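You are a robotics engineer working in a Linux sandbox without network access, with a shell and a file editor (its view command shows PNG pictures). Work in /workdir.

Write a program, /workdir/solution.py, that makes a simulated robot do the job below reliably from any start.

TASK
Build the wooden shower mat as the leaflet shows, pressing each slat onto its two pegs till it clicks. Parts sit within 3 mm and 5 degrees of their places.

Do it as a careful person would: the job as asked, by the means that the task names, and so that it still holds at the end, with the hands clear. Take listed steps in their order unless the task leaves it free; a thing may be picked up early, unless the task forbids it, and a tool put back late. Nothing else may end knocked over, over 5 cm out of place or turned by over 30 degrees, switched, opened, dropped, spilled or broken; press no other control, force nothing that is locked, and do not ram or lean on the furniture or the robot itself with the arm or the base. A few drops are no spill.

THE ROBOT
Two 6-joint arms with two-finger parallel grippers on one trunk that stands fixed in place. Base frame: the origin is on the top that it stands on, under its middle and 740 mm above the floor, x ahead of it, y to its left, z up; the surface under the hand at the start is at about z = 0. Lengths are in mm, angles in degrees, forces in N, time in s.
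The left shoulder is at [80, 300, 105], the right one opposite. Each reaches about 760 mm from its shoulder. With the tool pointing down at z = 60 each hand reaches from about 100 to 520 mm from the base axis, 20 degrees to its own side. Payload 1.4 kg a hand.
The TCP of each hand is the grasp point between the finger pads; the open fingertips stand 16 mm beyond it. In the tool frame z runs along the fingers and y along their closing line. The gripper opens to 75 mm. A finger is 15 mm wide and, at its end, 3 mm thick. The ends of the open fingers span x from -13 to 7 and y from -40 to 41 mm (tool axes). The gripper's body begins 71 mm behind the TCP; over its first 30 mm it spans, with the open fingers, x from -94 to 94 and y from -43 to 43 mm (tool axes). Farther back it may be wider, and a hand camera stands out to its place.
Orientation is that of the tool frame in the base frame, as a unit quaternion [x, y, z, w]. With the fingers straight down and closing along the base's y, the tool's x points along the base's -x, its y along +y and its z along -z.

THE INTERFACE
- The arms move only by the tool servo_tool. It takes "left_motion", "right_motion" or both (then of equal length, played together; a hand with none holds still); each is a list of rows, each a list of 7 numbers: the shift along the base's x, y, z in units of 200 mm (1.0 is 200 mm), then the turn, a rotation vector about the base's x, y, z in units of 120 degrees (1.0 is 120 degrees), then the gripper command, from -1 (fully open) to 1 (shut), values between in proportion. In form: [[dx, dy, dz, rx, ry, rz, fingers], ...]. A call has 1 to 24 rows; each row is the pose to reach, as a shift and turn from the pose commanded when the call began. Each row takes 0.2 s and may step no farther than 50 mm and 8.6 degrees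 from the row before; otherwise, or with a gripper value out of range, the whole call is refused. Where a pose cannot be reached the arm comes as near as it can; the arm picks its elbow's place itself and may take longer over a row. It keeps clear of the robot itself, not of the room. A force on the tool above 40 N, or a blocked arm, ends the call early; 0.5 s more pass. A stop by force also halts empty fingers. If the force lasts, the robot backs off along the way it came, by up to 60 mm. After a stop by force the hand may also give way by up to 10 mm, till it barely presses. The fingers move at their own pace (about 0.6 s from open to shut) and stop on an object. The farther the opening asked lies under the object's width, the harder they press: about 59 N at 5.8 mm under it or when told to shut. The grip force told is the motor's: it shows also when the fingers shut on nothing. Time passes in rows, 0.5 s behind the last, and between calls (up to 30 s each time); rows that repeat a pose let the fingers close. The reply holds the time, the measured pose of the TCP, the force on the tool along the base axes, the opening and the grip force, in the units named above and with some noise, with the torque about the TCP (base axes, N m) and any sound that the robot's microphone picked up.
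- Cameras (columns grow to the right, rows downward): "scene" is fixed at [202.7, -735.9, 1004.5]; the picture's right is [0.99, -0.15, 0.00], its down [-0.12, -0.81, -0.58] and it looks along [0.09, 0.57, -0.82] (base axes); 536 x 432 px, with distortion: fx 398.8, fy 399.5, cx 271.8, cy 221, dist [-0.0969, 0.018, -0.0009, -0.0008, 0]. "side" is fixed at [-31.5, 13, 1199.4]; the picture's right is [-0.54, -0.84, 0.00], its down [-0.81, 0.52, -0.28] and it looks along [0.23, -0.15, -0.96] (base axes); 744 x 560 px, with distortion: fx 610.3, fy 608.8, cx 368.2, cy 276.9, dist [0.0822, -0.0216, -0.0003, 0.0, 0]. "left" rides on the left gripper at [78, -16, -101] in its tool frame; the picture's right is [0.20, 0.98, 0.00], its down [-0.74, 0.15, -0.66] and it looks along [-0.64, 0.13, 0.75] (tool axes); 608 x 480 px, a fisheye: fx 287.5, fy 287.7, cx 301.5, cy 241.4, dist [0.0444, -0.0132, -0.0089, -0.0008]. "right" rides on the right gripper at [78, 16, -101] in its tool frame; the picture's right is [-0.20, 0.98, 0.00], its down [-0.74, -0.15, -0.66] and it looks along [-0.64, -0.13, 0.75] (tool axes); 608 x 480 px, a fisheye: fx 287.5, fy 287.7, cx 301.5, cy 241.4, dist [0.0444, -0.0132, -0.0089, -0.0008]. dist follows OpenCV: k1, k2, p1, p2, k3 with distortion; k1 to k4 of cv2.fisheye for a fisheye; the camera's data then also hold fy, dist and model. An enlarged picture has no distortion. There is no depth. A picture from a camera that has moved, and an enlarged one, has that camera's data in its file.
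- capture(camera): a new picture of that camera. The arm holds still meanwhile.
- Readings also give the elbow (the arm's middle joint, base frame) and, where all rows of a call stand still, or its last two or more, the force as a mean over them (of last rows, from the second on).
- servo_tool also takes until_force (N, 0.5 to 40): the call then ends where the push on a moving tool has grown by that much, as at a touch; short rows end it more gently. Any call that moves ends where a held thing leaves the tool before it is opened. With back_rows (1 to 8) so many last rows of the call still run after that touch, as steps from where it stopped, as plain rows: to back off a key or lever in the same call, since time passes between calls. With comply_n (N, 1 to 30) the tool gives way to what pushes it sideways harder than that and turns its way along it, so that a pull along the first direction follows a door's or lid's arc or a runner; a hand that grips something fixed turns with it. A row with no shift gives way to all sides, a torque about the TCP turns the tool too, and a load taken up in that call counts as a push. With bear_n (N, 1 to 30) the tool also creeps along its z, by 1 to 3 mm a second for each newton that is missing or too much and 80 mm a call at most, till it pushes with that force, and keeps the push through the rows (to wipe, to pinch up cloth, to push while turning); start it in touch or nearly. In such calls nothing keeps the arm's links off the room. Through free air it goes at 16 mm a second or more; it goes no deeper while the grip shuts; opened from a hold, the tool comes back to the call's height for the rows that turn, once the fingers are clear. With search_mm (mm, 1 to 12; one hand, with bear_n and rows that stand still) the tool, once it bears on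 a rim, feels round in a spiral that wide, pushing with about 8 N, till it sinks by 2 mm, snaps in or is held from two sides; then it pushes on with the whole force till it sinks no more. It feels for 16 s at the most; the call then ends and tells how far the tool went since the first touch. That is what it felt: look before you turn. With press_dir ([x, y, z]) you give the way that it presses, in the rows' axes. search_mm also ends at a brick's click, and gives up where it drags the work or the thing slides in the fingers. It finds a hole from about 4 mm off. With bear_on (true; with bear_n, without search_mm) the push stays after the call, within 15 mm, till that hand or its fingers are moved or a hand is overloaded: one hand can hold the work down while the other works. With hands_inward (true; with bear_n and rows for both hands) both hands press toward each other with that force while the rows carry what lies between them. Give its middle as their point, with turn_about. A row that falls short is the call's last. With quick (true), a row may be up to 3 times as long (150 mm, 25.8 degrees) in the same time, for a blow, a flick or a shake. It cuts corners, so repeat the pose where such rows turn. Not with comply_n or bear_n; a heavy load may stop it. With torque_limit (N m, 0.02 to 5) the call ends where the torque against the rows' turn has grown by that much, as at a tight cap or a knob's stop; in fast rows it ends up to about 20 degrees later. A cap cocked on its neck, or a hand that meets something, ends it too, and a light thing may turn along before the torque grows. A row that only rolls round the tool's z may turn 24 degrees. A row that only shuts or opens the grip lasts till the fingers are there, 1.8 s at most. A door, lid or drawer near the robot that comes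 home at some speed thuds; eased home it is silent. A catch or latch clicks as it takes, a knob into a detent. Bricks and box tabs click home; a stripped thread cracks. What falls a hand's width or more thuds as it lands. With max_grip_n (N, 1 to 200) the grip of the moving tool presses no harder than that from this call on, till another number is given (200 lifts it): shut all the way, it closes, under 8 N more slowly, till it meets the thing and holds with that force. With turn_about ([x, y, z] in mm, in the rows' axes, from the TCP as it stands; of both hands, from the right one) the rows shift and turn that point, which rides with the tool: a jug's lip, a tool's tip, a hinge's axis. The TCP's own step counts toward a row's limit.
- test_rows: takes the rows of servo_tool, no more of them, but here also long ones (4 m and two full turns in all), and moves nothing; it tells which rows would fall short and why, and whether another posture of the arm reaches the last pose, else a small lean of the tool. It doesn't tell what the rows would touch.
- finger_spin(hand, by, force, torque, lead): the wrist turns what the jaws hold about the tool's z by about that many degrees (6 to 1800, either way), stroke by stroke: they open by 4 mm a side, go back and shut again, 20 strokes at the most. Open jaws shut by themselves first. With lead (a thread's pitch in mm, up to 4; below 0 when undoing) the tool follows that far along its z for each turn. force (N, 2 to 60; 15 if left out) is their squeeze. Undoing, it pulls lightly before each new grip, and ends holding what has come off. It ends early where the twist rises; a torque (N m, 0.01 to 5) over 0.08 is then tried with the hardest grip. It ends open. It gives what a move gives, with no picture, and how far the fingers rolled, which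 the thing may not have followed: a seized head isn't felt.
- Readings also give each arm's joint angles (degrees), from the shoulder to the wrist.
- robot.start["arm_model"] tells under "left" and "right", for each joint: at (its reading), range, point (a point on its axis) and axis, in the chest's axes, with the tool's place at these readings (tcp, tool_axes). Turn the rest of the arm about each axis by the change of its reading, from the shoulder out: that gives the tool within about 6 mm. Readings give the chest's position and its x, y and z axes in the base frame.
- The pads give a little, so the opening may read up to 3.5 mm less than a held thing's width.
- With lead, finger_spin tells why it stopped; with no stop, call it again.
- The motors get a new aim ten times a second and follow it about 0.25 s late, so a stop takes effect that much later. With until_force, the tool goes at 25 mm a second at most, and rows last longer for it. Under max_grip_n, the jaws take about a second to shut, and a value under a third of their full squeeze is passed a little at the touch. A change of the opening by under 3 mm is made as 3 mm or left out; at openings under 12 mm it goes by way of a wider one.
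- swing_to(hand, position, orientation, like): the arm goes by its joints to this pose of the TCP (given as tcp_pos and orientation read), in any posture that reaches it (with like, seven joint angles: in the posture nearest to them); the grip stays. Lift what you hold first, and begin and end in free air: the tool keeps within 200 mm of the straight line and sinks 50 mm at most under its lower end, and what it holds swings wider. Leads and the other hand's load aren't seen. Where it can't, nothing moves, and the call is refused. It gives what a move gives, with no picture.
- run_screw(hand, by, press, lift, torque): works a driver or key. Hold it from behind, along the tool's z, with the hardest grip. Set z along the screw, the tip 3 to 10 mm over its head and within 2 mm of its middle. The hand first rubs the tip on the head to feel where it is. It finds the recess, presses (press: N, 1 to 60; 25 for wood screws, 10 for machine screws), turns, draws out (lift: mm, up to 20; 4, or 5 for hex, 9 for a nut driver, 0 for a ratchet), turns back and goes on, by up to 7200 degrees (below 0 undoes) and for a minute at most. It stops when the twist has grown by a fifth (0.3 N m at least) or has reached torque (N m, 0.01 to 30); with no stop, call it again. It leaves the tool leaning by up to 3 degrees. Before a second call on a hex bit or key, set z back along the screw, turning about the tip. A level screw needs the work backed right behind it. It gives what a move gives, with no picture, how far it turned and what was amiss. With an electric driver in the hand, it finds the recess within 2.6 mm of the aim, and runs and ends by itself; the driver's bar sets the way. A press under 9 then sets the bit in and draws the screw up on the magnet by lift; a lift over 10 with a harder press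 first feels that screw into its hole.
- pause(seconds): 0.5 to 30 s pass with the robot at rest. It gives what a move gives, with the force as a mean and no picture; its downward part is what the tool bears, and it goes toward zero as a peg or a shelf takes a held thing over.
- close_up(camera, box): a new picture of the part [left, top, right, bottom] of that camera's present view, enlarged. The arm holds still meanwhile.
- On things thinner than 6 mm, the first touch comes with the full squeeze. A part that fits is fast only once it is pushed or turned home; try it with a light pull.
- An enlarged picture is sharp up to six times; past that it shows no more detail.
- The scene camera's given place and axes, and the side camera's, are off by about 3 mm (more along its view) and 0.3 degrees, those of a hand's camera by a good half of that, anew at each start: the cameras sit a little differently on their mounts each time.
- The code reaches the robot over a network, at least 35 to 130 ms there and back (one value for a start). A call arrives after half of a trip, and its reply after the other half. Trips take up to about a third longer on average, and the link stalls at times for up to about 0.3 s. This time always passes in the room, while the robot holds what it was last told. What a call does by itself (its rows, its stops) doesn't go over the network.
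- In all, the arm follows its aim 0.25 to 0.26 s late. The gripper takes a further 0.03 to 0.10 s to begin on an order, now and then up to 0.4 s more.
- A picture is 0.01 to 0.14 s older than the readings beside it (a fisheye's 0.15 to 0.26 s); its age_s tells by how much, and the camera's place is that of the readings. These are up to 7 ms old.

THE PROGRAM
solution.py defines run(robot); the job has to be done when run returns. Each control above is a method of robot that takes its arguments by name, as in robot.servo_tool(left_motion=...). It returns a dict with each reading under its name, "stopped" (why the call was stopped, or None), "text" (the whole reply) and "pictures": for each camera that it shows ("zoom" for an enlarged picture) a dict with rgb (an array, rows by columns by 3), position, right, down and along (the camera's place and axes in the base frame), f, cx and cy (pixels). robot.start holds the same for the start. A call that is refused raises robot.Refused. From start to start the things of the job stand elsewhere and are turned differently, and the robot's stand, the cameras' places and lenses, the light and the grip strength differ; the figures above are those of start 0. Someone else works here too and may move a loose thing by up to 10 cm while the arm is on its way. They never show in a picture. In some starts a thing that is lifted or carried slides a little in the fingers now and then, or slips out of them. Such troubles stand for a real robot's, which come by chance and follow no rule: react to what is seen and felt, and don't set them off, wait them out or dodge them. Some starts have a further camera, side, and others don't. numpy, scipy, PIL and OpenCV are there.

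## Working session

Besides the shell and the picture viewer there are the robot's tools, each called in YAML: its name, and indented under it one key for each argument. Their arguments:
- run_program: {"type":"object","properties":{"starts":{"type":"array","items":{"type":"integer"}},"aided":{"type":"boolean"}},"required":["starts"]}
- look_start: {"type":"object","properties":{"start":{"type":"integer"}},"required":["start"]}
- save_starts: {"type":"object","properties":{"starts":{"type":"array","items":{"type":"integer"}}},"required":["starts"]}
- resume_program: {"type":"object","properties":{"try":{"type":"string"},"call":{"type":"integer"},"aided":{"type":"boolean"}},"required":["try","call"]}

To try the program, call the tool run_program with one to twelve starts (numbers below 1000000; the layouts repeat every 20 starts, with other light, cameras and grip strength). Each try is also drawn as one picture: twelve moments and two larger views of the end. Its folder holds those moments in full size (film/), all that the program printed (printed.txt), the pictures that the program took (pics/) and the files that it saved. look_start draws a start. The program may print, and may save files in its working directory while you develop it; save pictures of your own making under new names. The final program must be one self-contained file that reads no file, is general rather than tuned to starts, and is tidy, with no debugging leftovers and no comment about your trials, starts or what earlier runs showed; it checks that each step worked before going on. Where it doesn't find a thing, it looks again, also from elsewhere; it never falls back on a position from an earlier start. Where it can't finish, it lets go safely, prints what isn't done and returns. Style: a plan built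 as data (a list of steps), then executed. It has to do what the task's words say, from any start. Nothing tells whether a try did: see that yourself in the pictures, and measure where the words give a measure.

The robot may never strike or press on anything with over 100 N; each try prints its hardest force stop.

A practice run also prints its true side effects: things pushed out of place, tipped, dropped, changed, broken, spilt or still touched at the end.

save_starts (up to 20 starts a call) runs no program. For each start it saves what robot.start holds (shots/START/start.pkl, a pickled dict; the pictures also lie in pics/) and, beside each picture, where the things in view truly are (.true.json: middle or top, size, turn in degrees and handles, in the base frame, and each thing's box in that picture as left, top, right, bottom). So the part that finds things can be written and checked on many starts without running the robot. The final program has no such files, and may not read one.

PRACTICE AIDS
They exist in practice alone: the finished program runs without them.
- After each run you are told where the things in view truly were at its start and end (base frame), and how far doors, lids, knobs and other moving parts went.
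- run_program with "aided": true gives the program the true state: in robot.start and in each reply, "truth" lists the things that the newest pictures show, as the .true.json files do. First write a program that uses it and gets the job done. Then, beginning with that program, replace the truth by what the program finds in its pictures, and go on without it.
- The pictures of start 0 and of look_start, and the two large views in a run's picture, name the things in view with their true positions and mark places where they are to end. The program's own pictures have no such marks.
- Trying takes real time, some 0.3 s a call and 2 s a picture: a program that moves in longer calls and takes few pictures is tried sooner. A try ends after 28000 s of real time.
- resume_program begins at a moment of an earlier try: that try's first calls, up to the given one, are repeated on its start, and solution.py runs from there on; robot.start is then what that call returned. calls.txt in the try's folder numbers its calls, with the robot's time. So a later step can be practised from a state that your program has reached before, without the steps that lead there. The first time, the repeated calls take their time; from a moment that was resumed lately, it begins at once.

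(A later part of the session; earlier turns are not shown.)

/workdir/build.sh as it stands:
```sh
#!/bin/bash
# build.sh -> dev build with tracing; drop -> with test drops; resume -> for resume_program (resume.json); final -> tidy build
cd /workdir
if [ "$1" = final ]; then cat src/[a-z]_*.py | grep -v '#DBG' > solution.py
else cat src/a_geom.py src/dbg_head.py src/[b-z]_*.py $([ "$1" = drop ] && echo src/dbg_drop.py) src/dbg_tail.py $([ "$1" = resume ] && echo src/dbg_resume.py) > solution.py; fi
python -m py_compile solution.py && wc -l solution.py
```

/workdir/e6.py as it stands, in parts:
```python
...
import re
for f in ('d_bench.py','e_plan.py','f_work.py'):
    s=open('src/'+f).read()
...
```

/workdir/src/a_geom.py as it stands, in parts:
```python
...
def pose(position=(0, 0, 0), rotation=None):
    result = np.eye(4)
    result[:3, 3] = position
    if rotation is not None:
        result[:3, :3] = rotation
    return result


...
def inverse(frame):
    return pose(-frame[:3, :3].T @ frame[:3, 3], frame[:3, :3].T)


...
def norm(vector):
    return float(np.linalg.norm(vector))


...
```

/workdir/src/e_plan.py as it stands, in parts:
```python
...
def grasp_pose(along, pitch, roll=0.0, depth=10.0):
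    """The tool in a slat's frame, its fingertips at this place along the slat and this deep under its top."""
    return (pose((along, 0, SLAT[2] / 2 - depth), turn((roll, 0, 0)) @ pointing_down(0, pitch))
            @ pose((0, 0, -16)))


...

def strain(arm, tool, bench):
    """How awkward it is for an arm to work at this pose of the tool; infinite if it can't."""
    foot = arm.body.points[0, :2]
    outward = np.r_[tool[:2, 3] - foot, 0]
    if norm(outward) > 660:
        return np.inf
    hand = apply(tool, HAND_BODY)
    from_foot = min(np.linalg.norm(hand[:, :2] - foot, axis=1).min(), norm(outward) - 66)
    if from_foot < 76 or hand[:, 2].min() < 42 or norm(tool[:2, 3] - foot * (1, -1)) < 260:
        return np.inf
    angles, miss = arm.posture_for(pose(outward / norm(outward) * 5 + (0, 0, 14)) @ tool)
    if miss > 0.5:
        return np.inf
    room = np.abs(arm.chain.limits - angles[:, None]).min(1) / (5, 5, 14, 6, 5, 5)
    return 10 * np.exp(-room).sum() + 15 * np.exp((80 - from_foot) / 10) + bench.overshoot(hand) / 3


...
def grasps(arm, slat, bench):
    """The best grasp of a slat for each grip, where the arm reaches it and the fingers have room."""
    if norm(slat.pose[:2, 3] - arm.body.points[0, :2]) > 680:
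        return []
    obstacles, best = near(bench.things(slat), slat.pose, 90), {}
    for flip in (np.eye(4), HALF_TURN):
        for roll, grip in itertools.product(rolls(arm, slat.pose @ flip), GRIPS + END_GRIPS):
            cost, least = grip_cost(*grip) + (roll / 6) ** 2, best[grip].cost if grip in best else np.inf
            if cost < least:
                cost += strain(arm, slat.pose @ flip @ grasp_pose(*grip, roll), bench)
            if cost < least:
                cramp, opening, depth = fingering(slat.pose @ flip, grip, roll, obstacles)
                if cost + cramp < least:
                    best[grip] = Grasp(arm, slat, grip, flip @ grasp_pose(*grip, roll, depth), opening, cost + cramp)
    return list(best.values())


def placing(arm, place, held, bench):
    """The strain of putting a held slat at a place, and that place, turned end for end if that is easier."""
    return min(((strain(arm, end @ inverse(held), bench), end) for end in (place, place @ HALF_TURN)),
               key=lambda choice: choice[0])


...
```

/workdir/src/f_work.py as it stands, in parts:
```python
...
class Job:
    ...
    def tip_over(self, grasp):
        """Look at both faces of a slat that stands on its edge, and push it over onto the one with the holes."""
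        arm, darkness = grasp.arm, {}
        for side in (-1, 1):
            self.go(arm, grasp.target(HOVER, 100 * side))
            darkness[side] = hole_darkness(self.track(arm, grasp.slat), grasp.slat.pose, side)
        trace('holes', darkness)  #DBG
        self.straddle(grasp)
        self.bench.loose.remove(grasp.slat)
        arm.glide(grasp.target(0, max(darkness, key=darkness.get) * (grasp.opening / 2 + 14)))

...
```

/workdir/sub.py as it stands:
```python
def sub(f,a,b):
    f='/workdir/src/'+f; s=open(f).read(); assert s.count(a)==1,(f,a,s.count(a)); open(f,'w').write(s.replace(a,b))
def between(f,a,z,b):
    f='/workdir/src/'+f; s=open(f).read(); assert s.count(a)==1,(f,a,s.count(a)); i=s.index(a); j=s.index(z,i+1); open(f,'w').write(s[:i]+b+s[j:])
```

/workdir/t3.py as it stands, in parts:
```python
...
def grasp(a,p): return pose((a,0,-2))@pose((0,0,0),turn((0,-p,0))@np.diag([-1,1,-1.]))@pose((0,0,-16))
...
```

resume_program:
  try: "015_start66"
  call: 214

```text
start 66: the program ran to its end; ended at 615 s after 116 calls; force stops 0; side effects: none; picture: runs/021_start66/film.png
truly, at the start (base frame, mm): cream slat middle [240.0, 170.0, 20.0], turned 0.0 degrees; cream slat middle [240.0, -336.0, 20.0], turned 0.0 degrees; cream slat middle [476.0, 361.0, 20.0], turned -134.0 degrees; cream slat middle [403.0, -260.0, 20.0], turned 0.0 degrees; orange slat middle [251.0, 375.0, 20.0], turned -85.0 degrees; orange slat middle [234.0, -234.0, 20.0], turned -176.0 degrees; orange slat middle [403.0, 246.0, 20.0], turned 0.0 degrees; orange slat middle [450.0, -447.0, 20.0], turned 132.0 degrees; brown slat middle [240.0, 246.0, 20.0], turned 0.0 degrees; brown slat middle [216.0, -481.0, 19.0], turned -31.0 degrees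; brown slat middle [403.0, 170.0, 20.0], turned 0.0 degrees; brown slat middle [403.0, -336.0, 20.0], turned 0.0 degrees; drainage grid middle [320.0, -45.0, 20.0], turned -90.0 degrees; shower mat kit board middle [320.0, -45.0, 10.0], turned -90.0 degrees; leaflet middle [590.0, -45.0, 133.0], turned -90.0 degrees
truly, at the end (base frame, mm): cream slat middle [293.0, 31.0, 27.0], turned -90.0 degrees; cream slat middle [243.0, -71.0, 27.0], turned 0.0 degrees; cream slat middle [395.0, -19.0, 27.0], turned -180.0 degrees; cream slat middle [345.0, -121.0, 27.0], turned 90.0 degrees; orange slat middle [251.0, 375.0, 20.0], turned -85.0 degrees; orange slat middle [243.0, -121.0, 27.0], turned -179.0 degrees; orange slat middle [403.0, 246.0, 20.0], turned 0.0 degrees; orange slat middle [395.0, -121.0, 27.0], turned -89.0 degrees; brown slat middle [240.0, 246.0, 20.0], turned 0.0 degrees; brown slat middle [216.0, -481.0, 19.0], turned -31.0 degrees; brown slat middle [403.0, 170.0, 20.0], turned 0.0 degrees; brown slat middle [403.0, -336.0, 20.0], turned 0.0 degrees
orange slat, near right: the slat stood on its edge and was tipped over
orange slat, near right: the slat stood on its edge and was tipped over
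left []
```

```bash
cd /workdir && grep -v "send\|step\|look\|steer\|held\|track" runs/021_start66/trace.txt | cut -c1-300 | head -40
```

```text
   8 grid by scene (array([315. , -37.2,  -0. ]), np.float64(0.29251857654597063))
  11 grid by side (array([317.8, -46.3,  -0. ]), np.float64(-0.12342408724861689))
  11   loose b 400,171,20 y0 t2 e301 | b 238,247,20 y0 t1 e348 | o 399,247,20 y0 t1 e359 | o 248,376,20 y95 t1 e354
  11     examine [ 216.5 -475.7   24. ] [('brown', array([ 212.7, -479.8,   18.7]), 16, 139, np.float64(0.98)), ('brown', array([ 213.6, -480. ,   43.9]), 29, 96, np.float64(0.78)), ('brown', array([ 215.2, -481. ,   43.4]), 28, 102, np.float64(0.81))]
  11   loose b 213,-480,19 y149 t16 e139 | b 400,-335,20 y0 t1 e313 | b 400,171,20 y0 t2 e301 | b 238,247,20 y0 t1 e348 | o 399,247,20 y0 t1 e359 | o 248,376,20 y95 t1 e354
  11     examine [ 244.9 -145.3   24. ] [None, ('orange', array([ 246.6, -141.5,   50.3]), 0, 190, np.float64(0.89)), None]
  11   loose b 213,-480,19 y149 t16 e139 | b 400,-335,20 y0 t1 e313 | b 400,171,20 y0 t2 e301 | b 238,247,20 y0 t1 e348 | oEDGE 247,-141,50 y178 t0 e190 | o 399,247,20 y0 t1 e359 | o 248,376,20 y95 t1 e354
  15   felt [-0.1  0.1 -0.3 -0.2  0.1 -0.1]
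  23   felt [ 0.2  0.7  0.3 -0.4  0.4  0.4]
  26     examine [ 243.5 -144.1   24. ] [None, ('orange', array([ 246.8, -141.5,   49.8]), 0, 167, np.float64(1.0)), None]
  26   loose b 213,-480,19 y149 t16 e139 | b 400,-335,20 y0 t1 e313 | b 400,171,20 y0 t2 e301 | b 238,247,20 y0 t1 e348 | oEDGE 247,-142,50 y178 t0 e167 | o 399,247,20 y0 t1 e359 | o 248,376,20 y95 t1 e354
  26 grasp right (0, 8) 58 0.8 [ 246.8 -141.5   49.8] tilt 0 middle []
  30 holes {-1: np.float32(0.02792871), 1: np.float32(0.16815305)}
  37 at 20.0 [-0.3  0.2 -0.5 -0.7  0.4 -0.6]
  41 at 0 [-1.   0.8 -0.6  0.5 -0.3 -0.1]
  42 SETBACK the slat stood on its edge and was tipped over
  45     examine [ 240.8 -144.9   24. ] [None, ('orange', array([ 246.4, -149.3,   49.7]), 0, 135, np.float64(0.99)), None]
  45   loose b 213,-480,19 y149 t16 e139 | b 400,-335,20 y0 t1 e313 | b 400,171,20 y0 t2 e301 | b 238,247,20 y0 t1 e348 | oEDGE 246,-149,50 y179 t0 e135 | o 399,247,20 y0 t1 e359 | o 248,376,20 y95 t1 e354
  47     examine [ 241.1 -152.8   24. ] [None, ('orange', array([ 246.1, -150.1,   50. ]), 1, 126, np.float64(0.99)), None]
  47   loose b 213,-480,19 y149 t16 e139 | b 400,-335,20 y0 t1 e313 | b 400,171,20 y0 t2 e301 | b 238,247,20 y0 t1 e348 | oEDGE 246,-150,50 y179 t1 e126 | o 399,247,20 y0 t1 e359 | o 248,376,20 y95 t1 e354
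  47 grasp right (0, 0) 58 1.0 [ 246.1 -150.1   50. ] tilt 1 middle []
  51 holes {-1: np.float32(0.017953634), 1: np.float32(0.21465194)}
  58 at 20.0 [ 0.1 -1.2  0.3 -0.8  0.   0. ]
  60 at 0 [-0.1  0.1  1.5 -0.6 -0.2  0. ]
  61 SETBACK the slat stood on its edge and was tipped over
  64   loose b 213,-480,19 y149 t16 e139 | b 400,-335,20 y0 t1 e313 | b 400,171,20 y0 t2 e301 | b 238,247,20 y0 t1 e348 | o 244,-157,32 y180 t16 e139 | o 399,247,20 y0 t1 e359 | o 248,376,20 y95 t1 e354
  70 grid by scene (array([315. , -37.2,  -0. ]), np.float64(0.2889959768444688))
  73 grid by side (array([317.8, -46.3,  -0. ]), np.float64(-0.12376214363864128))
  73   loose b 400,171,20 y0 t2 e303 | b 238,247,20 y0 t1 e348 | o 399,247,20 y0 t1 e362 | o 248,376,20 y95 t1 e356
  73     examine [ 218.5 -477.1   24. ] [('brown', array([ 212.7, -479.9,   18.6]), 16, 137, np.float64(0.98)), ('brown', array([ 214.9, -481.2,   43.3]), 30, 98, np.float64(0.8)), ('brown', array([ 215.1, -481.5,   42.9]), 29, 100, np.float64(0.81))]
  73   loose b 213,-480,19 y149 t16 e137 | b 400,-335,20 y0 t1 e312 | b 400,171,20 y0 t2 e303 | b 238,247,20 y0 t1 e348 | o 399,247,20 y0 t1 e362 | o 248,376,20 y95 t1 e356
  73   loose b 213,-480,19 y149 t16 e137 | b 400,-335,20 y0 t1 e312 | b 400,171,20 y0 t2 e303 | b 238,247,20 y0 t1 e348 | o 244,-157,33 y180 t22 e148 | o 399,247,20 y0 t1 e362 | o 248,376,20 y95 t1 e356
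  84   loose b 213,-480,19 y149 t16 e137 | b 400,-335,20 y0 t1 e312 | b 400,171,20 y0 t2 e303 | b 238,247,20 y0 t1 e348 | o 244,-156,34 y179 t21 e132 | o 399,247,20 y0 t1 e362 | o 248,376,20 y95 t1 e356
  84 grasp right (0, 15) 58 1.3 [ 244.3 -156.3   33.7] tilt 21 middle []
  89 at 20.0 [ 0.2 -0.3  2.1 -0.9  0.6  0.1]
  91 at 0 [-0.9 -0.7  0.5 -0.6  0.7  0. ]
 104 on pegs [-0.   0.   2.1 -1.4  1.8  0.2] 
 108 pressed 28 19 snap
 113 inspect 143 0.99 [-0.7  0.6  1.6 -0.7 -0.1  0.5] orange
 113 DONE Step(colour='orange', quarter=2, across=76)
```

```bash
cd /workdir && cat > e.py <<'EOF'
from sub import sub, between
sub('f_work.py', '(grasp.opening / 2 + 14)', '(grasp.opening / 2 + 22)')
sub('e_plan.py', '''def strain(arm, tool, bench):
    """How awkward it is for an arm to work at this pose of the tool; infinite if it can't."""
    foot = arm.body.points[0, :2]
''', '''def strain(arm, frame, grasp, bench):
    """How awkward it is for an arm to work at a slat with the tool at this pose in its frame; infinite if it can't."""
    tool, foot = frame @ grasp, arm.body.points[0, :2]
''')
sub('e_plan.py', 'pose(outward / norm(outward) * 5 + (0, 0, 14)) @ tool', 'pose(outward / norm(outward) * 5 + 14 * frame[:3, 2]) @ tool')
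sub('e_plan.py', 'strain(arm, slat.pose @ flip @ grasp_pose(*grip, roll), bench)', 'strain(arm, slat.pose @ flip, grasp_pose(*grip, roll), bench)')
sub('e_plan.py', 'strain(arm, end @ inverse(held), bench)', 'strain(arm, end, inverse(held), bench)')
EOF
python e.py && grep -n "strain(" src/[a-f]_*.py | cut -c1-150 && ./build.sh && rm -rf old/src9 && cp -r src old/src9
```

```text
src/e_plan.py:24:def strain(arm, frame, grasp, bench):
src/e_plan.py:84:                cost += strain(arm, slat.pose @ flip, grasp_pose(*grip, roll), bench)
src/e_plan.py:94:    return min(((strain(arm, end, inverse(held), bench), end) for end in (place, place @ HALF_TURN)),
src/f_work.py:149:        strain = self.seat_strain(grasp.arm, step, grasp.grip) if grasp.grip in GRIPS else np.inf
src/f_work.py:151:            strain = 60 + min(self.seat_strain(grasp.arm, step, grip) for grip in GRIPS)
1673 solution.py
```

run_program:
  starts: [300,317,305,306,307,309,311,312,318,314,320,337]

```text
start 300: the program ran to its end; ended at 849 s after 483 calls; force stops 1, the hardest at 43 N; side effects: none; picture: runs/022_start300/film.png
truly, at the start (base frame, mm): cream slat middle [252.0, 167.0, 20.0], turned -14.0 degrees; cream slat middle [290.0, -336.0, 20.0], turned 0.0 degrees; cream slat middle [460.0, 378.0, 20.0], turned 31.0 degrees; cream slat middle [453.0, -260.0, 20.0], turned 0.0 degrees; orange slat middle [248.0, 352.0, 20.0], turned -131.0 degrees; orange slat middle [220.0, -240.0, 20.0], turned 171.0 degrees; orange slat middle [498.0, 277.0, 20.0], turned -178.0 degrees; orange slat middle [519.0, -506.0, 14.0], turned 30.0 degrees; brown slat middle [290.0, 246.0, 20.0], turned 0.0 degrees; brown slat middle [213.0, -481.0, 18.0], turned 173.0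 degrees; brown slat middle [453.0, 170.0, 20.0], turned 0.0 degrees; brown slat middle [429.0, -370.0, 20.0], turned -105.0 degrees; drainage grid middle [370.0, -45.0, 20.0], turned -90.0 degrees; shower mat kit board middle [370.0, -45.0, 10.0], turned -90.0 degrees; leaflet middle [642.0, -65.0, 133.0], turned -90.0 degrees; hand grip middle [585.0, 315.0, -242.0], turned 0.0 degrees
truly, at the end (base frame, mm): cream slat middle [344.0, 31.0, 27.0], turned -90.0 degrees; cream slat middle [294.0, -71.0, 27.0], turned 0.0 degrees; cream slat middle [446.0, -18.0, 27.0], turned 0.0 degrees; cream slat middle [396.0, -121.0, 27.0], turned 90.0 degrees; orange slat middle [294.0, 31.0, 27.0], turned 90.0 degrees; orange slat middle [446.0, -120.0, 27.0], turned 90.0 degrees; orange slat middle [446.0, 32.0, 27.0], turned -180.0 degrees; orange slat middle [294.0, -121.0, 28.0], turned 0.0 degrees; brown slat middle [244.0, 31.0, 27.0], turned -90.0 degrees; brown slat middle [496.0, -120.0, 27.0], turned -90.0 degrees; brown slat middle [445.0, 82.0, 27.0], turned 1.0 degrees; brown slat middle [294.0, -171.0, 27.0], turned 180.0 degrees; tape strip middle [439.0, 810.0, 97.0], its own corners [[417.0, 797.0, 124.0], [438.0, 785.0, 124.0], [460.0, 822.0, 69.0], [439.0, 834.0, 69.0]], 73% lying open
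All twelve slats clicked home.

start 317: the program ran to its end; ended at 871 s after 457 calls; force stops 0; side effects: none; picture: runs/022_start317/film.png
truly, at the start (base frame, mm): cream slat middle [290.0, 220.0, 20.0], turned 0.0 degrees; cream slat middle [290.0, -286.0, 20.0], turned 0.0 degrees; cream slat middle [489.0, 447.0, 18.0], turned -121.0 degrees; cream slat middle [453.0, -210.0, 20.0], turned 0.0 degrees; orange slat middle [245.0, 448.0, 16.0], turned -174.0 degrees; orange slat middle [290.0, -210.0, 20.0], turned 0.0 degrees; orange slat middle [453.0, 296.0, 20.0], turned 0.0 degrees; orange slat middle [428.0, -414.0, 20.0], turned -72.0 degrees; brown slat middle [286.0, 345.0, 20.0], turned -142.0 degrees; brown slat middle [230.0, -434.0, 19.0], turned 82.0 degrees; brown slat middle [453.0, 220.0, 20.0], turned 0.0 degrees; brown slat middle [453.0, -286.0, 20.0], turned 0.0 degrees; drainage grid middle [370.0, 5.0, 20.0], turned -90.0 degrees; shower mat kit board middle [370.0, 5.0, 10.0], turned -90.0 degrees; leaflet middle [644.0, 17.0, 133.0], turned -91.0 degrees
truly, at the end (base frame, mm): cream slat middle [343.0, 80.0, 27.0], turned -90.0 degrees; cream slat middle [395.0, -72.0, 27.0], turned 90.0 degrees; cream slat middle [445.0, 30.0, 27.0], turned -180.0 degrees; cream slat middle [293.0, -22.0, 27.0], turned 0.0 degrees; orange slat middle [445.0, 80.0, 27.0], turned -180.0 degrees; orange slat middle [293.0, -72.0, 27.0], turned 0.0 degrees; orange slat middle [293.0, 80.0, 27.0], turned -90.0 degrees; orange slat middle [445.0, -72.0, 27.0], turned 90.0 degrees; brown slat middle [243.0, 80.0, 27.0], turned 90.0 degrees; brown slat middle [495.0, -72.0, 27.0], turned -90.0 degrees; brown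 slat middle [445.0, 130.0, 27.0], turned 0.0 degrees; brown slat middle [293.0, -122.0, 27.0], turned 0.0 degrees
All twelve slats clicked home.

start 305: the program ran to its end; ended at 736 s after 417 calls; force stops 0; side effects: none; picture: runs/022_start305/film.png
truly, at the start (base frame, mm): cream slat middle [240.0, 170.0, 20.0], turned 0.0 degrees; cream slat middle [240.0, -336.0, 20.0], turned 0.0 degrees; cream slat middle [395.0, 372.0, 20.0], turned -60.0 degrees; cream slat middle [403.0, -260.0, 20.0], turned 0.0 degrees; orange slat middle [248.0, 388.0, 20.0], turned -121.0 degrees; orange slat middle [240.0, -260.0, 20.0], turned 0.0 degrees; orange slat middle [403.0, 246.0, 20.0], turned 0.0 degrees; orange slat middle [403.0, -412.0, 20.0], turned 0.0 degrees; brown slat middle [240.0, 246.0, 20.0], turned 0.0 degrees; brown slat middle [401.0, -488.0, 16.0], turned -175.0 degrees; brown slat middle [403.0, 170.0, 20.0], turned 0.0 degrees; brown slat middle [403.0, -336.0, 20.0], turned 0.0 degrees; drainage grid middle [320.0, -45.0, 20.0], turned -90.0 degrees; shower mat kit board middle [320.0, -45.0, 10.0], turned -90.0 degrees; leaflet middle [594.0, -20.0, 133.0], turned -90.0 degrees
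truly, at the end (base frame, mm): cream slat middle [293.0, 31.0, 27.0], turned -90.0 degrees; cream slat middle [243.0, -71.0, 27.0], turned 0.0 degrees; cream slat middle [395.0, -19.0, 27.0], turned 0.0 degrees; cream slat middle [345.0, -121.0, 27.0], turned 90.0 degrees; orange slat middle [243.0, 31.0, 27.0], turned 90.0 degrees; orange slat middle [243.0, -121.0, 27.0], turned 0.0 degrees; orange slat middle [395.0, 31.0, 27.0], turned 0.0 degrees; orange slat middle [395.0, -121.0, 27.0], turned 90.0 degrees; brown slat middle [193.0, 31.0, 27.0], turned -90.0 degrees; brown slat middle [445.0, -121.0, 27.0], turned -90.0 degrees; brown slat middle [395.0, 81.0, 27.0], turned 0.0 degrees; brown slat middle [243.0, -171.0, 27.0], turned 0.0 degrees; tape strip middle [389.0, 810.0, 97.0], its own corners [[367.0, 797.0, 124.0], [388.0, 785.0, 124.0], [410.0, 822.0, 69.0], [389.0, 834.0, 69.0]], 73% lying open; tape strip middle [432.0, 785.0, 97.0], its own corners [[411.0, 772.0, 124.0], [431.0, 760.0, 124.0], [453.0, 797.0, 69.0], [432.0, 809.0, 69.0]], 72% lying open
All twelve slats clicked home.

start 306: the program ran to its end; ended at 707 s after 402 calls; force stops 0; side effects: none; picture: runs/022_start306/film.png
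truly, at the start (base frame, mm): cream slat middle [240.0, 170.0, 20.0], turned 0.0 degrees; cream slat middle [240.0, -336.0, 20.0], turned 0.0 degrees; cream slat middle [476.0, 361.0, 20.0], turned -134.0 degrees; cream slat middle [403.0, -260.0, 20.0], turned 0.0 degrees; orange slat middle [251.0, 375.0, 20.0], turned -85.0 degrees; orange slat middle [234.0, -234.0, 20.0], turned -176.0 degrees; orange slat middle [403.0, 246.0, 20.0], turned 0.0 degrees; orange slat middle [450.0, -447.0, 20.0], turned 132.0 degrees; brown slat middle [240.0, 246.0, 20.0], turned 0.0 degrees; brown slat middle [216.0, -481.0, 19.0], turned -31.0 degrees; brown slat middle [403.0, 170.0, 20.0], turned 0.0 degrees; brown slat middle [403.0, -336.0, 20.0], turned 0.0 degrees; drainage grid middle [320.0, -45.0, 20.0], turned -90.0 degrees; shower mat kit board middle [320.0, -45.0, 10.0], turned -90.0 degrees; leaflet middle [590.0, -45.0, 133.0], turned -90.0 degrees
truly, at the end (base frame, mm): cream slat middle [293.0, 32.0, 27.0], turned -90.0 degrees; cream slat middle [243.0, -70.0, 27.0], turned 0.0 degrees; cream slat middle [395.0, -19.0, 27.0], turned 180.0 degrees; cream slat middle [345.0, -120.0, 27.0], turned 90.0 degrees; orange slat middle [243.0, 32.0, 27.0], turned 90.0 degrees; orange slat middle [243.0, -120.0, 27.0], turned -180.0 degrees; orange slat middle [395.0, 31.0, 27.0], turned 0.0 degrees; orange slat middle [395.0, -121.0, 27.0], turned -90.0 degrees; brown slat middle [193.0, 32.0, 27.0], turned -90.0 degrees; brown slat middle [445.0, -121.0, 27.0], turned 90.0 degrees; brown slat middle [395.0, 81.0, 27.0], turned 0.0 degrees; brown slat middle [243.0, -170.0, 27.0], turned 0.0 degrees; tape strip middle [389.0, 810.0, 97.0], its own corners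 [[367.0, 797.0, 124.0], [388.0, 785.0, 124.0], [410.0, 822.0, 69.0], [389.0, 834.0, 69.0]], 73% lying open; tape strip middle [432.0, 785.0, 97.0], its own corners [[411.0, 772.0, 124.0], [431.0, 760.0, 124.0], [453.0, 797.0, 69.0], [432.0, 809.0, 69.0]], 72% lying open
All twelve slats clicked home.

start 307: the program ran to its end; ended at 764 s after 425 calls; force stops 0; side effects: none; picture: runs/022_start307/film.png
truly, at the start (base frame, mm): cream slat middle [290.0, 170.0, 20.0], turned 0.0 degrees; cream slat middle [280.0, -302.0, 20.0], turned 96.0 degrees; cream slat middle [478.0, 394.0, 19.0], turned 118.0 degrees; cream slat middle [453.0, -260.0, 20.0], turned 0.0 degrees; orange slat middle [290.0, 322.0, 20.0], turned 0.0 degrees; orange slat middle [470.0, -491.0, 17.0], turned -19.0 degrees; orange slat middle [453.0, 246.0, 20.0], turned 0.0 degrees; orange slat middle [453.0, -412.0, 20.0], turned 0.0 degrees; brown slat middle [290.0, 246.0, 20.0], turned 0.0 degrees; brown slat middle [212.0, -467.0, 20.0], turned -28.0 degrees; brown slat middle [453.0, 170.0, 20.0], turned 0.0 degrees; brown slat middle [453.0, -336.0, 20.0], turned 0.0 degrees; drainage grid middle [370.0, -45.0, 20.0], turned -90.0 degrees; shower mat kit board middle [370.0, -45.0, 10.0], turned -90.0 degrees; leaflet middle [644.0, -73.0, 133.0], turned -91.0 degrees
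truly, at the end (base frame, mm): cream slat middle [344.0, 31.0, 27.0], turned -90.0 degrees; cream slat middle [294.0, -71.0, 27.0], turned -180.0 degrees; cream slat middle [446.0, -18.0, 27.0], turned -180.0 degrees; cream slat middle [396.0, -121.0, 27.0], turned 90.0 degrees; orange slat middle [294.0, 31.0, 27.0], turned -90.0 degrees; orange slat middle [446.0, -120.0, 27.0], turned 90.0 degrees; orange slat middle [446.0, 32.0, 27.0], turned 0.0 degrees; orange slat middle [294.0, -121.0, 27.0], turned 0.0 degrees; brown slat middle [244.0, 31.0, 27.0], turned -90.0 degrees; brown slat middle [496.0, -120.0, 27.0], turned -90.0 degrees; brown slat middle [445.0, 82.0, 27.0], turned 0.0 degrees; brown slat middle [294.0, -171.0, 27.0], turned 0.0 degrees; tape strip middle [439.0, 810.0, 97.0], its own corners [[417.0, 797.0, 124.0], [438.0, 785.0, 124.0], [460.0, 822.0, 69.0], [439.0, 834.0, 69.0]], 73% lying open
All twelve slats clicked home.

start 309: the program ran to its end; ended at 785 s after 448 calls; force stops 0; side effects: none; picture: runs/022_start309/film.png
truly, at the start (base frame, mm): cream slat middle [457.0, 448.0, 17.0], turned -169.0 degrees; cream slat middle [290.0, -286.0, 20.0], turned 0.0 degrees; cream slat middle [509.0, 369.0, 20.0], turned 174.0 degrees; cream slat middle [453.0, -210.0, 20.0], turned 0.0 degrees; orange slat middle [255.0, 440.0, 19.0], turned 149.0 degrees; orange slat middle [300.0, -195.0, 20.0], turned -178.0 degrees; orange slat middle [453.0, 296.0, 20.0], turned 0.0 degrees; orange slat middle [233.0, -441.0, 15.0], turned -7.0 degrees; brown slat middle [195.0, 251.0, 19.0], turned -166.0 degrees; brown slat middle [385.0, -438.0, 18.0], turned 108.0 degrees; brown slat middle [453.0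, 220.0, 20.0], turned 0.0 degrees; brown slat middle [531.0, -308.0, 20.0], turned 40.0 degrees; drainage grid middle [370.0, 5.0, 20.0], turned -90.0 degrees; shower mat kit board middle [370.0, 5.0, 10.0], turned -90.0 degrees; leaflet middle [640.0, 5.0, 133.0], turned -90.0 degrees
truly, at the end (base frame, mm): cream slat middle [445.0, 31.0, 27.0], turned -179.0 degrees; cream slat middle [293.0, -21.0, 27.0], turned 0.0 degrees; cream slat middle [343.0, 81.0, 27.0], turned 90.0 degrees; cream slat middle [395.0, -71.0, 27.0], turned 90.0 degrees; orange slat middle [445.0, 81.0, 27.0], turned -180.0 degrees; orange slat middle [293.0, -71.0, 27.0], turned -180.0 degrees; orange slat middle [293.0, 81.0, 27.0], turned -90.0 degrees; orange slat middle [445.0, -71.0, 27.0], turned 90.0 degrees; brown slat middle [243.0, 81.0, 27.0], turned -90.0 degrees; brown slat middle [293.0, -121.0, 27.0], turned 180.0 degrees; brown slat middle [445.0, 131.0, 27.0], turned 1.0 degrees; brown slat middle [495.0, -71.0, 27.0], turned 90.0 degrees
All twelve slats clicked home.

start 311: the program ran to its end; ended at 791 s after 440 calls; force stops 0; side effects: none; picture: runs/022_start311/film.png
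truly, at the start (base frame, mm): cream slat middle [274.0, 469.0, 20.0], turned 9.0 degrees; cream slat middle [301.0, -152.0, 20.0], turned 103.0 degrees; cream slat middle [486.0, 528.0, 20.0], turned 80.0 degrees; cream slat middle [453.0, -110.0, 20.0], turned 0.0 degrees; orange slat middle [236.0, 541.0, 17.0], turned 0.0 degrees; orange slat middle [413.0, -366.0, 14.0], turned -25.0 degrees; orange slat middle [453.0, 396.0, 20.0], turned 0.0 degrees; orange slat middle [453.0, -262.0, 20.0], turned 0.0 degrees; brown slat middle [290.0, 396.0, 20.0], turned 0.0 degrees; brown slat middle [278.0, -300.0, 20.0], turned -136.0 degrees; brown slat middle [453.0, 320.0, 20.0], turned 0.0 degrees; brown slat middle [453.0, -186.0, 20.0], turned 0.0 degrees; drainage grid middle [370.0, 105.0, 20.0], turned -90.0 degrees; shower mat kit board middle [370.0, 105.0, 10.0], turned -90.0 degrees; leaflet middle [646.0, 98.0, 133.0], turned -90.0 degrees
truly, at the end (base frame, mm): cream slat middle [343.0, 181.0, 27.0], turned -90.0 degrees; cream slat middle [293.0, 79.0, 27.0], turned 0.0 degrees; cream slat middle [445.0, 131.0, 27.0], turned 0.0 degrees; cream slat middle [395.0, 29.0, 27.0], turned 90.0 degrees; orange slat middle [445.0, 181.0, 27.0], turned 0.0 degrees; orange slat middle [445.0, 29.0, 27.0], turned 90.0 degrees; orange slat middle [293.0, 181.0, 27.0], turned -90.0 degrees; orange slat middle [293.0, 29.0, 27.0], turned 0.0 degrees; brown slat middle [243.0, 181.0, 27.0], turned -90.0 degrees; brown slat middle [293.0, -21.0, 27.0], turned -180.0 degrees; brown slat middle [445.0, 231.0, 27.0], turned 0.0 degrees; brown slat middle [495.0, 29.0, 27.0], turned 90.0 degrees
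All twelve slats clicked home.

start 312: the program ran to its end; ended at 845 s after 462 calls; force stops 0; side effects: none; picture: runs/022_start312/film.png
truly, at the start (base frame, mm): cream slat middle [240.0, 220.0, 20.0], turned 0.0 degrees; cream slat middle [240.0, -286.0, 20.0], turned 0.0 degrees; cream slat middle [403.0, 372.0, 20.0], turned 0.0 degrees; cream slat middle [403.0, -210.0, 20.0], turned 0.0 degrees; orange slat middle [237.0, 401.0, 20.0], turned -83.0 degrees; orange slat middle [240.0, -210.0, 20.0], turned 0.0 degrees; orange slat middle [403.0, 296.0, 20.0], turned 0.0 degrees; orange slat middle [411.0, -436.0, 18.0], turned 73.0 degrees; brown slat middle [389.0, 444.0, 17.0], turned 0.0 degrees; brown slat middle [288.0, -408.0, 20.0], turned -90.0 degrees; brown slat middle [403.0, 220.0, 20.0], turned 0.0 degrees; brown slat middle [430.0, -297.0, 20.0], turned 1.0 degrees; drainage grid middle [320.0, 5.0, 20.0], turned -90.0 degrees; shower mat kit board middle [320.0, 5.0, 10.0], turned -90.0 degrees; leaflet middle [590.0, 5.0, 133.0], turned -90.0 degrees
truly, at the end (base frame, mm): cream slat middle [293.0, 82.0, 27.0], turned -90.0 degrees; cream slat middle [243.0, -20.0, 27.0], turned 0.0 degrees; cream slat middle [395.0, 32.0, 27.0], turned 0.0 degrees; cream slat middle [345.0, -70.0, 27.0], turned 90.0 degrees; orange slat middle [243.0, 82.0, 27.0], turned 90.0 degrees; orange slat middle [243.0, -70.0, 27.0], turned 0.0 degrees; orange slat middle [395.0, 82.0, 27.0], turned 0.0 degrees; orange slat middle [395.0, -70.0, 27.0], turned -90.0 degrees; brown slat middle [395.0, 132.0, 27.0], turned 0.0 degrees; brown slat middle [243.0, -120.0, 27.0], turned 0.0 degrees; brown slat middle [193.0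, 82.0, 27.0], turned -90.0 degrees; brown slat middle [445.0, -70.0, 27.0], turned 90.0 degrees; tape strip middle [389.0, 860.0, 97.0], its own corners [[367.0, 847.0, 124.0], [388.0, 835.0, 124.0], [410.0, 872.0, 69.0], [389.0, 884.0, 69.0]], 73% lying open
cream slat, far left: the slat needs another grip
cream slat, near left: the slat is not where it was seen
All twelve slats clicked home.

start 318: the program ran to its end; ended at 731 s after 418 calls; force stops 0; side effects: none; picture: runs/022_start318/film.png
truly, at the start (base frame, mm): cream slat middle [290.0, 220.0, 20.0], turned 0.0 degrees; cream slat middle [290.0, -286.0, 20.0], turned 0.0 degrees; cream slat middle [413.0, 363.0, 20.0], turned -175.0 degrees; cream slat middle [453.0, -210.0, 20.0], turned 0.0 degrees; orange slat middle [201.0, 403.0, 19.0], turned -176.0 degrees; orange slat middle [475.0, -282.0, 20.0], turned 172.0 degrees; orange slat middle [453.0, 296.0, 20.0], turned 0.0 degrees; orange slat middle [453.0, -362.0, 20.0], turned 0.0 degrees; brown slat middle [290.0, 296.0, 20.0], turned 0.0 degrees; brown slat middle [212.0, -195.0, 20.0], turned 174.0 degrees; brown slat middle [453.0, 220.0, 20.0], turned 0.0 degrees; brown slat middle [407.0, -430.0, 18.0], turned -6.0 degrees; drainage grid middle [370.0, 5.0, 20.0], turned -90.0 degrees; shower mat kit board middle [370.0, 5.0, 10.0], turned -90.0 degrees; leaflet middle [643.0, -25.0, 133.0], turned -90.0 degrees
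truly, at the end (base frame, mm): cream slat middle [343.0, 81.0, 27.0], turned -90.0 degrees; cream slat middle [293.0, -21.0, 27.0], turned 0.0 degrees; cream slat middle [445.0, 31.0, 27.0], turned 180.0 degrees; cream slat middle [395.0, -71.0, 27.0], turned 90.0 degrees; orange slat middle [293.0, 81.0, 27.0], turned 90.0 degrees; orange slat middle [293.0, -71.0, 27.0], turned 180.0 degrees; orange slat middle [445.0, 81.0, 27.0], turned 0.0 degrees; orange slat middle [445.0, -71.0, 27.0], turned 90.0 degrees; brown slat middle [243.0, 81.0, 27.0], turned -90.0 degrees; brown slat middle [495.0, -71.0, 27.0], turned 90.0 degrees; brown slat middle [445.0, 131.0, 27.0], turned 1.0 degrees; brown slat middle [293.0, -121.0, 27.0], turned 0.0 degrees
All twelve slats clicked home.

start 314: the program ran to its end; ended at 792 s after 449 calls; force stops 0; side effects: none; picture: runs/022_start314/film.png
truly, at the start (base frame, mm): cream slat middle [290.0, 220.0, 20.0], turned 0.0 degrees; cream slat middle [290.0, -286.0, 20.0], turned 0.0 degrees; cream slat middle [440.0, 400.0, 20.0], turned -136.0 degrees; cream slat middle [407.0, -218.0, 20.0], turned -5.0 degrees; orange slat middle [269.0, 447.0, 18.0], turned 101.0 degrees; orange slat middle [216.0, -201.0, 20.0], turned 18.0 degrees; orange slat middle [453.0, 296.0, 20.0], turned 0.0 degrees; orange slat middle [453.0, -362.0, 20.0], turned 0.0 degrees; brown slat middle [228.0, 302.0, 20.0], turned -165.0 degrees; brown slat middle [226.0, -355.0, 20.0], turned 2.0 degrees; brown slat middle [453.0, 220.0, 20.0], turned 0.0 degrees; brown slat middle [426.0, -419.0, 20.0], turned -177.0 degrees; drainage grid middle [370.0, 5.0, 20.0], turned -90.0 degrees; shower mat kit board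 middle [370.0, 5.0, 10.0], turned -90.0 degrees; leaflet middle [645.0, -19.0, 133.0], turned -89.0 degrees
truly, at the end (base frame, mm): cream slat middle [343.0, 82.0, 27.0], turned -90.0 degrees; cream slat middle [293.0, -20.0, 27.0], turned 0.0 degrees; cream slat middle [445.0, 32.0, 27.0], turned -180.0 degrees; cream slat middle [395.0, -70.0, 27.0], turned 90.0 degrees; orange slat middle [293.0, 82.0, 27.0], turned -90.0 degrees; orange slat middle [293.0, -70.0, 27.0], turned 0.0 degrees; orange slat middle [445.0, 82.0, 27.0], turned 1.0 degrees; orange slat middle [445.0, -70.0, 27.0], turned 90.0 degrees; brown slat middle [243.0, 82.0, 27.0], turned 90.0 degrees; brown slat middle [495.0, -70.0, 27.0], turned -90.0 degrees; brown slat middle [445.0, 132.0, 27.0], turned 0.0 degrees; brown slat middle [293.0, -120.0, 27.0], turned 180.0 degrees
cream slat, near left: stopped in row 22 (left hand): the held thing left the tool; the commanded pose is now the measured one
cream slat, far right: the slat is not where it was seen
All twelve slats clicked home.

start 320: the program ran to its end; ended at 800 s after 444 calls; force stops 0; side effects: none; picture: runs/022_start320/film.png
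truly, at the start (base frame, mm): cream slat middle [252.0, 167.0, 20.0], turned -14.0 degrees; cream slat middle [290.0, -336.0, 20.0], turned 0.0 degrees; cream slat middle [460.0, 378.0, 20.0], turned 31.0 degrees; cream slat middle [453.0, -260.0, 20.0], turned 0.0 degrees; orange slat middle [248.0, 352.0, 20.0], turned -131.0 degrees; orange slat middle [220.0, -240.0, 20.0], turned 171.0 degrees; orange slat middle [498.0, 277.0, 20.0], turned -178.0 degrees; orange slat middle [519.0, -506.0, 14.0], turned 30.0 degrees; brown slat middle [290.0, 246.0, 20.0], turned 0.0 degrees; brown slat middle [213.0, -481.0, 18.0], turned 173.0 degrees; brown slat middle [453.0, 170.0, 20.0], turned 0.0 degrees; brown slat middle [429.0, -370.0, 20.0], turned -105.0 degrees; drainage grid middle [370.0, -45.0, 20.0], turned -90.0 degrees; shower mat kit board middle [370.0, -45.0, 10.0], turned -90.0 degrees; leaflet middle [642.0, -65.0, 133.0], turned -90.0 degrees
truly, at the end (base frame, mm): cream slat middle [343.0, 31.0, 27.0], turned -90.0 degrees; cream slat middle [294.0, -71.0, 27.0], turned 0.0 degrees; cream slat middle [445.0, -18.0, 27.0], turned 1.0 degrees; cream slat middle [396.0, -120.0, 27.0], turned 90.0 degrees; orange slat middle [293.0, 31.0, 27.0], turned 90.0 degrees; orange slat middle [446.0, -120.0, 27.0], turned 90.0 degrees; orange slat middle [445.0, 32.0, 27.0], turned -180.0 degrees; orange slat middle [294.0, -121.0, 27.0], turned 0.0 degrees; brown slat middle [243.0, 31.0, 27.0], turned -90.0 degrees; brown slat middle [496.0, -120.0, 27.0], turned -90.0 degrees; brown slat middle [445.0, 82.0, 27.0], turned 0.0 degrees; brown slat middle [294.0, -171.0, 27.0], turned 180.0 degrees; tape strip middle [439.0, 810.0, 97.0], its own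 corners [[417.0, 797.0, 124.0], [438.0, 785.0, 124.0], [460.0, 822.0, 69.0], [439.0, 834.0, 69.0]], 73% lying open
cream slat, far right: the slat is not where it was seen
All twelve slats clicked home.

start 337: the program ran to its end; ended at 790 s after 438 calls; force stops 0; side effects: none; picture: runs/022_start337/film.png
truly, at the start (base frame, mm): cream slat middle [290.0, 220.0, 20.0], turned 0.0 degrees; cream slat middle [290.0, -286.0, 20.0], turned 0.0 degrees; cream slat middle [489.0, 447.0, 18.0], turned -121.0 degrees; cream slat middle [453.0, -210.0, 20.0], turned 0.0 degrees; orange slat middle [245.0, 448.0, 16.0], turned -174.0 degrees; orange slat middle [290.0, -210.0, 20.0], turned 0.0 degrees; orange slat middle [453.0, 296.0, 20.0], turned 0.0 degrees; orange slat middle [428.0, -414.0, 20.0], turned -72.0 degrees; brown slat middle [286.0, 345.0, 20.0], turned -142.0 degrees; brown slat middle [230.0, -434.0, 19.0], turned 82.0 degrees; brown slat middle [453.0, 220.0, 20.0], turned 0.0 degrees; brown slat middle [453.0, -286.0, 20.0], turned 0.0 degrees; drainage grid middle [370.0, 5.0, 20.0], turned -90.0 degrees; shower mat kit board middle [370.0, 5.0, 10.0], turned -90.0 degrees; leaflet middle [644.0, 17.0, 133.0], turned -91.0 degrees
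truly, at the end (base frame, mm): cream slat middle [343.0, 81.0, 27.0], turned -90.0 degrees; cream slat middle [293.0, -21.0, 27.0], turned 0.0 degrees; cream slat middle [445.0, 31.0, 27.0], turned -179.0 degrees; cream slat middle [395.0, -71.0, 27.0], turned 90.0 degrees; orange slat middle [445.0, 81.0, 27.0], turned -180.0 degrees; orange slat middle [293.0, -71.0, 27.0], turned 0.0 degrees; orange slat middle [293.0, 81.0, 27.0], turned -90.0 degrees; orange slat middle [445.0, -71.0, 27.0], turned 90.0 degrees; brown slat middle [243.0, 81.0, 27.0], turned 90.0 degrees; brown slat middle [495.0, -70.0, 27.0], turned -90.0 degrees; brown slat middle [445.0, 131.0, 27.0], turned 0.0 degrees; brown slat middle [293.0, -121.0, 27.0], turned 0.0 degrees
All twelve slats clicked home.
```

```bash
cd /workdir; diff -rq src old/src9; n=$(grep -n -i "force" runs/022_start300/trace.txt | head -1 | cut -d: -f1); sed -n "$((n-22)),$((n+12))p" runs/022_start300/trace.txt | cut -c1-260
```

```text
 205     step [ 0.   0.   2.3 -3.3  0.3  0. ] short [-0.   0.   0.1 -0.2 -0.1 -0. ] miss [-0.3  0.2  0.9 -0.3 -0.8  0. ] sag [ 0.1 -0.5 -0.5  0.1  0.1 -0. ] play [0.6 1.8 1.1 1.4 1.  0.8]
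 206   look right c206 1017 0.97 [ 0.   0.5  0.9  0.1 -0.2 -0.1] spread [0.1 0.1 0.1 0.  0.1 0. ] 
 206   held 107 0.88 [ 0.4  0.4 -0.7 -0.5 -0.2 -0.5] still 0.88
 206 steer 14 [-1.1  0.6  2.5  0.1 -1.   0.7]
 207   send right 4 cmd-q [ 0.   1.2 -0.7  0.4  1.4  1. ] F [-2.7, -4.8, 0.1] gap 41.1  
 207     step [0.  0.6 0.  0.  0.5 0.7] short [-0.  -0.  -0.   0.   0.3  0.3] miss [-0.9  0.4 -1.2 -0.3 -0.9  0.4] sag [ 0.1 -0.5 -0.5  0.1  0.2  0.1] play [0.6 1.8 1.1 1.4 1.  0.8]
 208   send right 3 cmd-q [ 0.1 -0.5 -0.3 -0.1  1.3  0.9] F [1.3, 0.9, -0.9] gap 41.1  
 208     step [0.  0.  0.  0.  0.3 0.3] short [ 0.  -0.   0.  -0.   0.1 -0. ] miss [-0.   0.3 -0.3 -0.3 -1.2  0. ] sag [ 0.1 -0.5 -0.5  0.1  0.2  0.1] play [0.6 1.8 1.1 1.4 1.1 0.8]
 209   look right c209 976 0.96 [ 0.  -0.5 -1.  -0.   0.   0. ] spread [0.1 0.1 0.1 0.  0.1 0. ] 
 209   held 115 0.86 [ 0.4  0.1  0.1  0.3  1.  -0. ] still 0.86
 209 steer 14 [ 0.1 -0.1 -1.2 -0.7 -0.2 -0.3]
 210   send right 9 cmd-q [-0.1  2.  -0.5  0.6  0.3  0.2] F [-3.4, -5.2, 1.5] gap 41.1  
 211   look right c211 745 0.94 [ 0.4 -0.2  0.6  0.1 -0.2 -0.2] spread [0.1 0.1 0.1 0.  0.1 0.1] 
 211   held 121 0.98 [-0.8  0.  -0.5 -0.4 -0.8 -0. ] still 0.98
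 211 on pegs [ 0.2  0.2  2.  -1.1 -0.3  0.2] 
 212   send right 4 cmd-q [-0.3  0.9  2.  -1.1 -3.1  0.5] F [1.4, 4.9, 9.6] gap 41.1  
 213   send right 3 cmd-q [-0.3  1.7  2.6 -1.2 -4.1  0.8] F [1.3, 2.3, 11.7] gap 41.1  
 214   send right 3 cmd-q [-0.3  2.4  3.  -1.1 -5.1  1. ] F [0.9, 1.9, 15.2] gap 41.1  
 215   send right 3 cmd-q [-0.4  3.2  3.5 -1.1 -6.1  1.2] F [2.1, 4.0, 19.7] gap 41.1  
 216   send right 3 cmd-q [-0.   4.2  3.8 -0.8 -6.4  1.7] F [1.4, 0.2, 21.8] gap 41.1  ['heard: snap']
 216 pressed 32 22 snap
 217   send right 6 cmd-q [ 0.1 -0.6 -0.5  0.4  0.4  0.2] F [-0.7, -1.6, -3.2] gap 41.1  
 218   send right 5 cmd-q [ 0.3  0.4 -0.3 -0.1  0.6  0.8] F [-0.4, -4.2, 1.2] gap 42.3 stopped in row 1 (right hand): the force on the tool passed its limit at 43 N (the readings are from after the stop); the commanded pose is now the measured one ['heard: pop
 218 DONE Step(colour='orange', quarter=2, across=76)
 219   send right 24 cmd-q [-0.6 -1.7 -1.9  2.  -1.9 -1.2] F [1.4, 0.8, -5.2] gap 46.5  ['stops so far: 1, the hardest at 43 N']
 220   send right 12 cmd-q [-1.  -1.4 -2.2  1.9 -1.9 -1.4] F [2.5, -0.1, -5.4] gap 46.5  ['stops so far: 1, the hardest at 43 N']
 221   send right 5 cmd-q [-0.1 -0.6 -0.5  0.3  0.1  0.2] F [-1.0, -2.2, 1.8] gap 46.5  ['stops so far: 1, the hardest at 43 N']
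 222   send left 17 cmd-q [ 0.3  1.2  0.5 -0.9 -1.1  0.8] F [-1.4, 1.3, 2.8] gap 46.2  ['stops so far: 1, the hardest at 43 N']
 223   look left c223 296 0.73 [ 1.8  0.4  3.8 -0.7 -0.2 -0.2] spread [0.3 0.6 0.6 0.3 0.1 0.1] 
 223   loose b 212,-486,18 y174 t33 e123 | b 429,-375,18 y75 t0 e77 | b 451,166,20 y180 t0 e78 | b 290,242,19 y0 t1 e93 | o 498,273,19 y2 t0 e184 | o 248,349,21 y49 t1 e150
 223 grasp left (13, -8) 58 3.0 [247.5 348.8  21.4] tilt 1 middle [-0.5 -1.5]
 224   send left 5 cmd-q [ 0.  -0.4 -0.3  0.1 -0.2 -0.2] F [2.2, 2.1, -0.2] gap 58.2  ['stops so far: 1, the hardest at 43 N']
 225   send left 10 cmd-q [-0.   1.   0.8 -0.9 -1.  -0.2] F [0.3, 0.1, 3.8] gap 58.2  ['stops so far: 1, the hardest at 43 N']
 225     step [ 0.   2.2  4.8 -6.4 -0.8  0. ] short [ 0.  -0.2  0.2 -0.2  0.1  0. ] miss [-0.1  0.1 -0.  -0.5  0.  -0. ] sag [-0.1 -0.5 -0.3  0.2 -0.1 -0.2] play [0.4 1.6 1.  1.  0.9 1. ]
 226   look left c226 298 0.95 [ 0.9 -0.8 -0.2  0.1 -0.   0.1] spread [0.2 0.3 0.4 0.2 0.1 0.1] 
```

```bash
cd /workdir && grep -c EDGE runs/022_start*/trace.txt; grep -h "pressed" runs/022_start*/trace.txt | awk '{print $3}' | sort -n | uniq -c | tr '\n' ';'; echo; grep -h "pressed" runs/022_start*/trace.txt | awk '{print $4}' | sort -n | uniq -c | tr '\n' ';'; echo; grep -h "inspect" runs/022_start300/trace.txt | cut -c1-120
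```

```text
runs/022_start300/trace.txt:0
runs/022_start305/trace.txt:0
runs/022_start306/trace.txt:0
runs/022_start307/trace.txt:0
runs/022_start309/trace.txt:0
runs/022_start311/trace.txt:0
runs/022_start312/trace.txt:2
runs/022_start314/trace.txt:0
runs/022_start317/trace.txt:0
runs/022_start318/trace.txt:0
runs/022_start320/trace.txt:0
runs/022_start337/trace.txt:0
      3 12;     56 16;     34 20;     23 24;     23 28;      3 32;      1 35;      1 38;
      1 6;      1 10;      3 11;      8 12;      5 13;     19 14;     13 15;     18 16;     16 17;     12 18;     16 19;     10 20;      6 21;     11 22;      3 23;      1 24;      1 30;
  60 inspect 146 1.0 [-0.4 -0.7  1.7  0.3 -1.3 -0. ] cream
  88 inspect 143 1.0 [ 0.1 -0.3 -0.2  0.3 -0.5 -0.3] cream
 121 inspect 182 1.0 [-0.1  0.2  0.3 -0.5  0.5  0. ] cream
 151 inspect 135 0.9 [-0.4 -0.1  0.7  0.8 -0.5  0.2] cream
 183 inspect 134 0.75 [ 0.6 -0.3  0.3  1.9  0.4 -0.1] orange
 255 inspect 133 0.99 [-0.   0.1  0.8  0.8 -0.1  0.1] orange
 288 inspect 165 0.94 [-0.8 -1.3  6.   0.4 -2.3 -0.4] orange
 321 inspect 149 0.94 [-0.9 -0.7  4.2  0.2 -0.5  0.1] brown
 357 inspect 122 0.95 [-0.1 -0.2 -1.5  0.4 -0.3 -0.3] bar
 410 inspect 63 0.94 [ 0.1 -0.9  0.3  0.  -0.  -0.7] brown
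 480 inspect 82 1.0 [ 1.   0.6 -0.5  0.4 -0.  -0.6] brown
```

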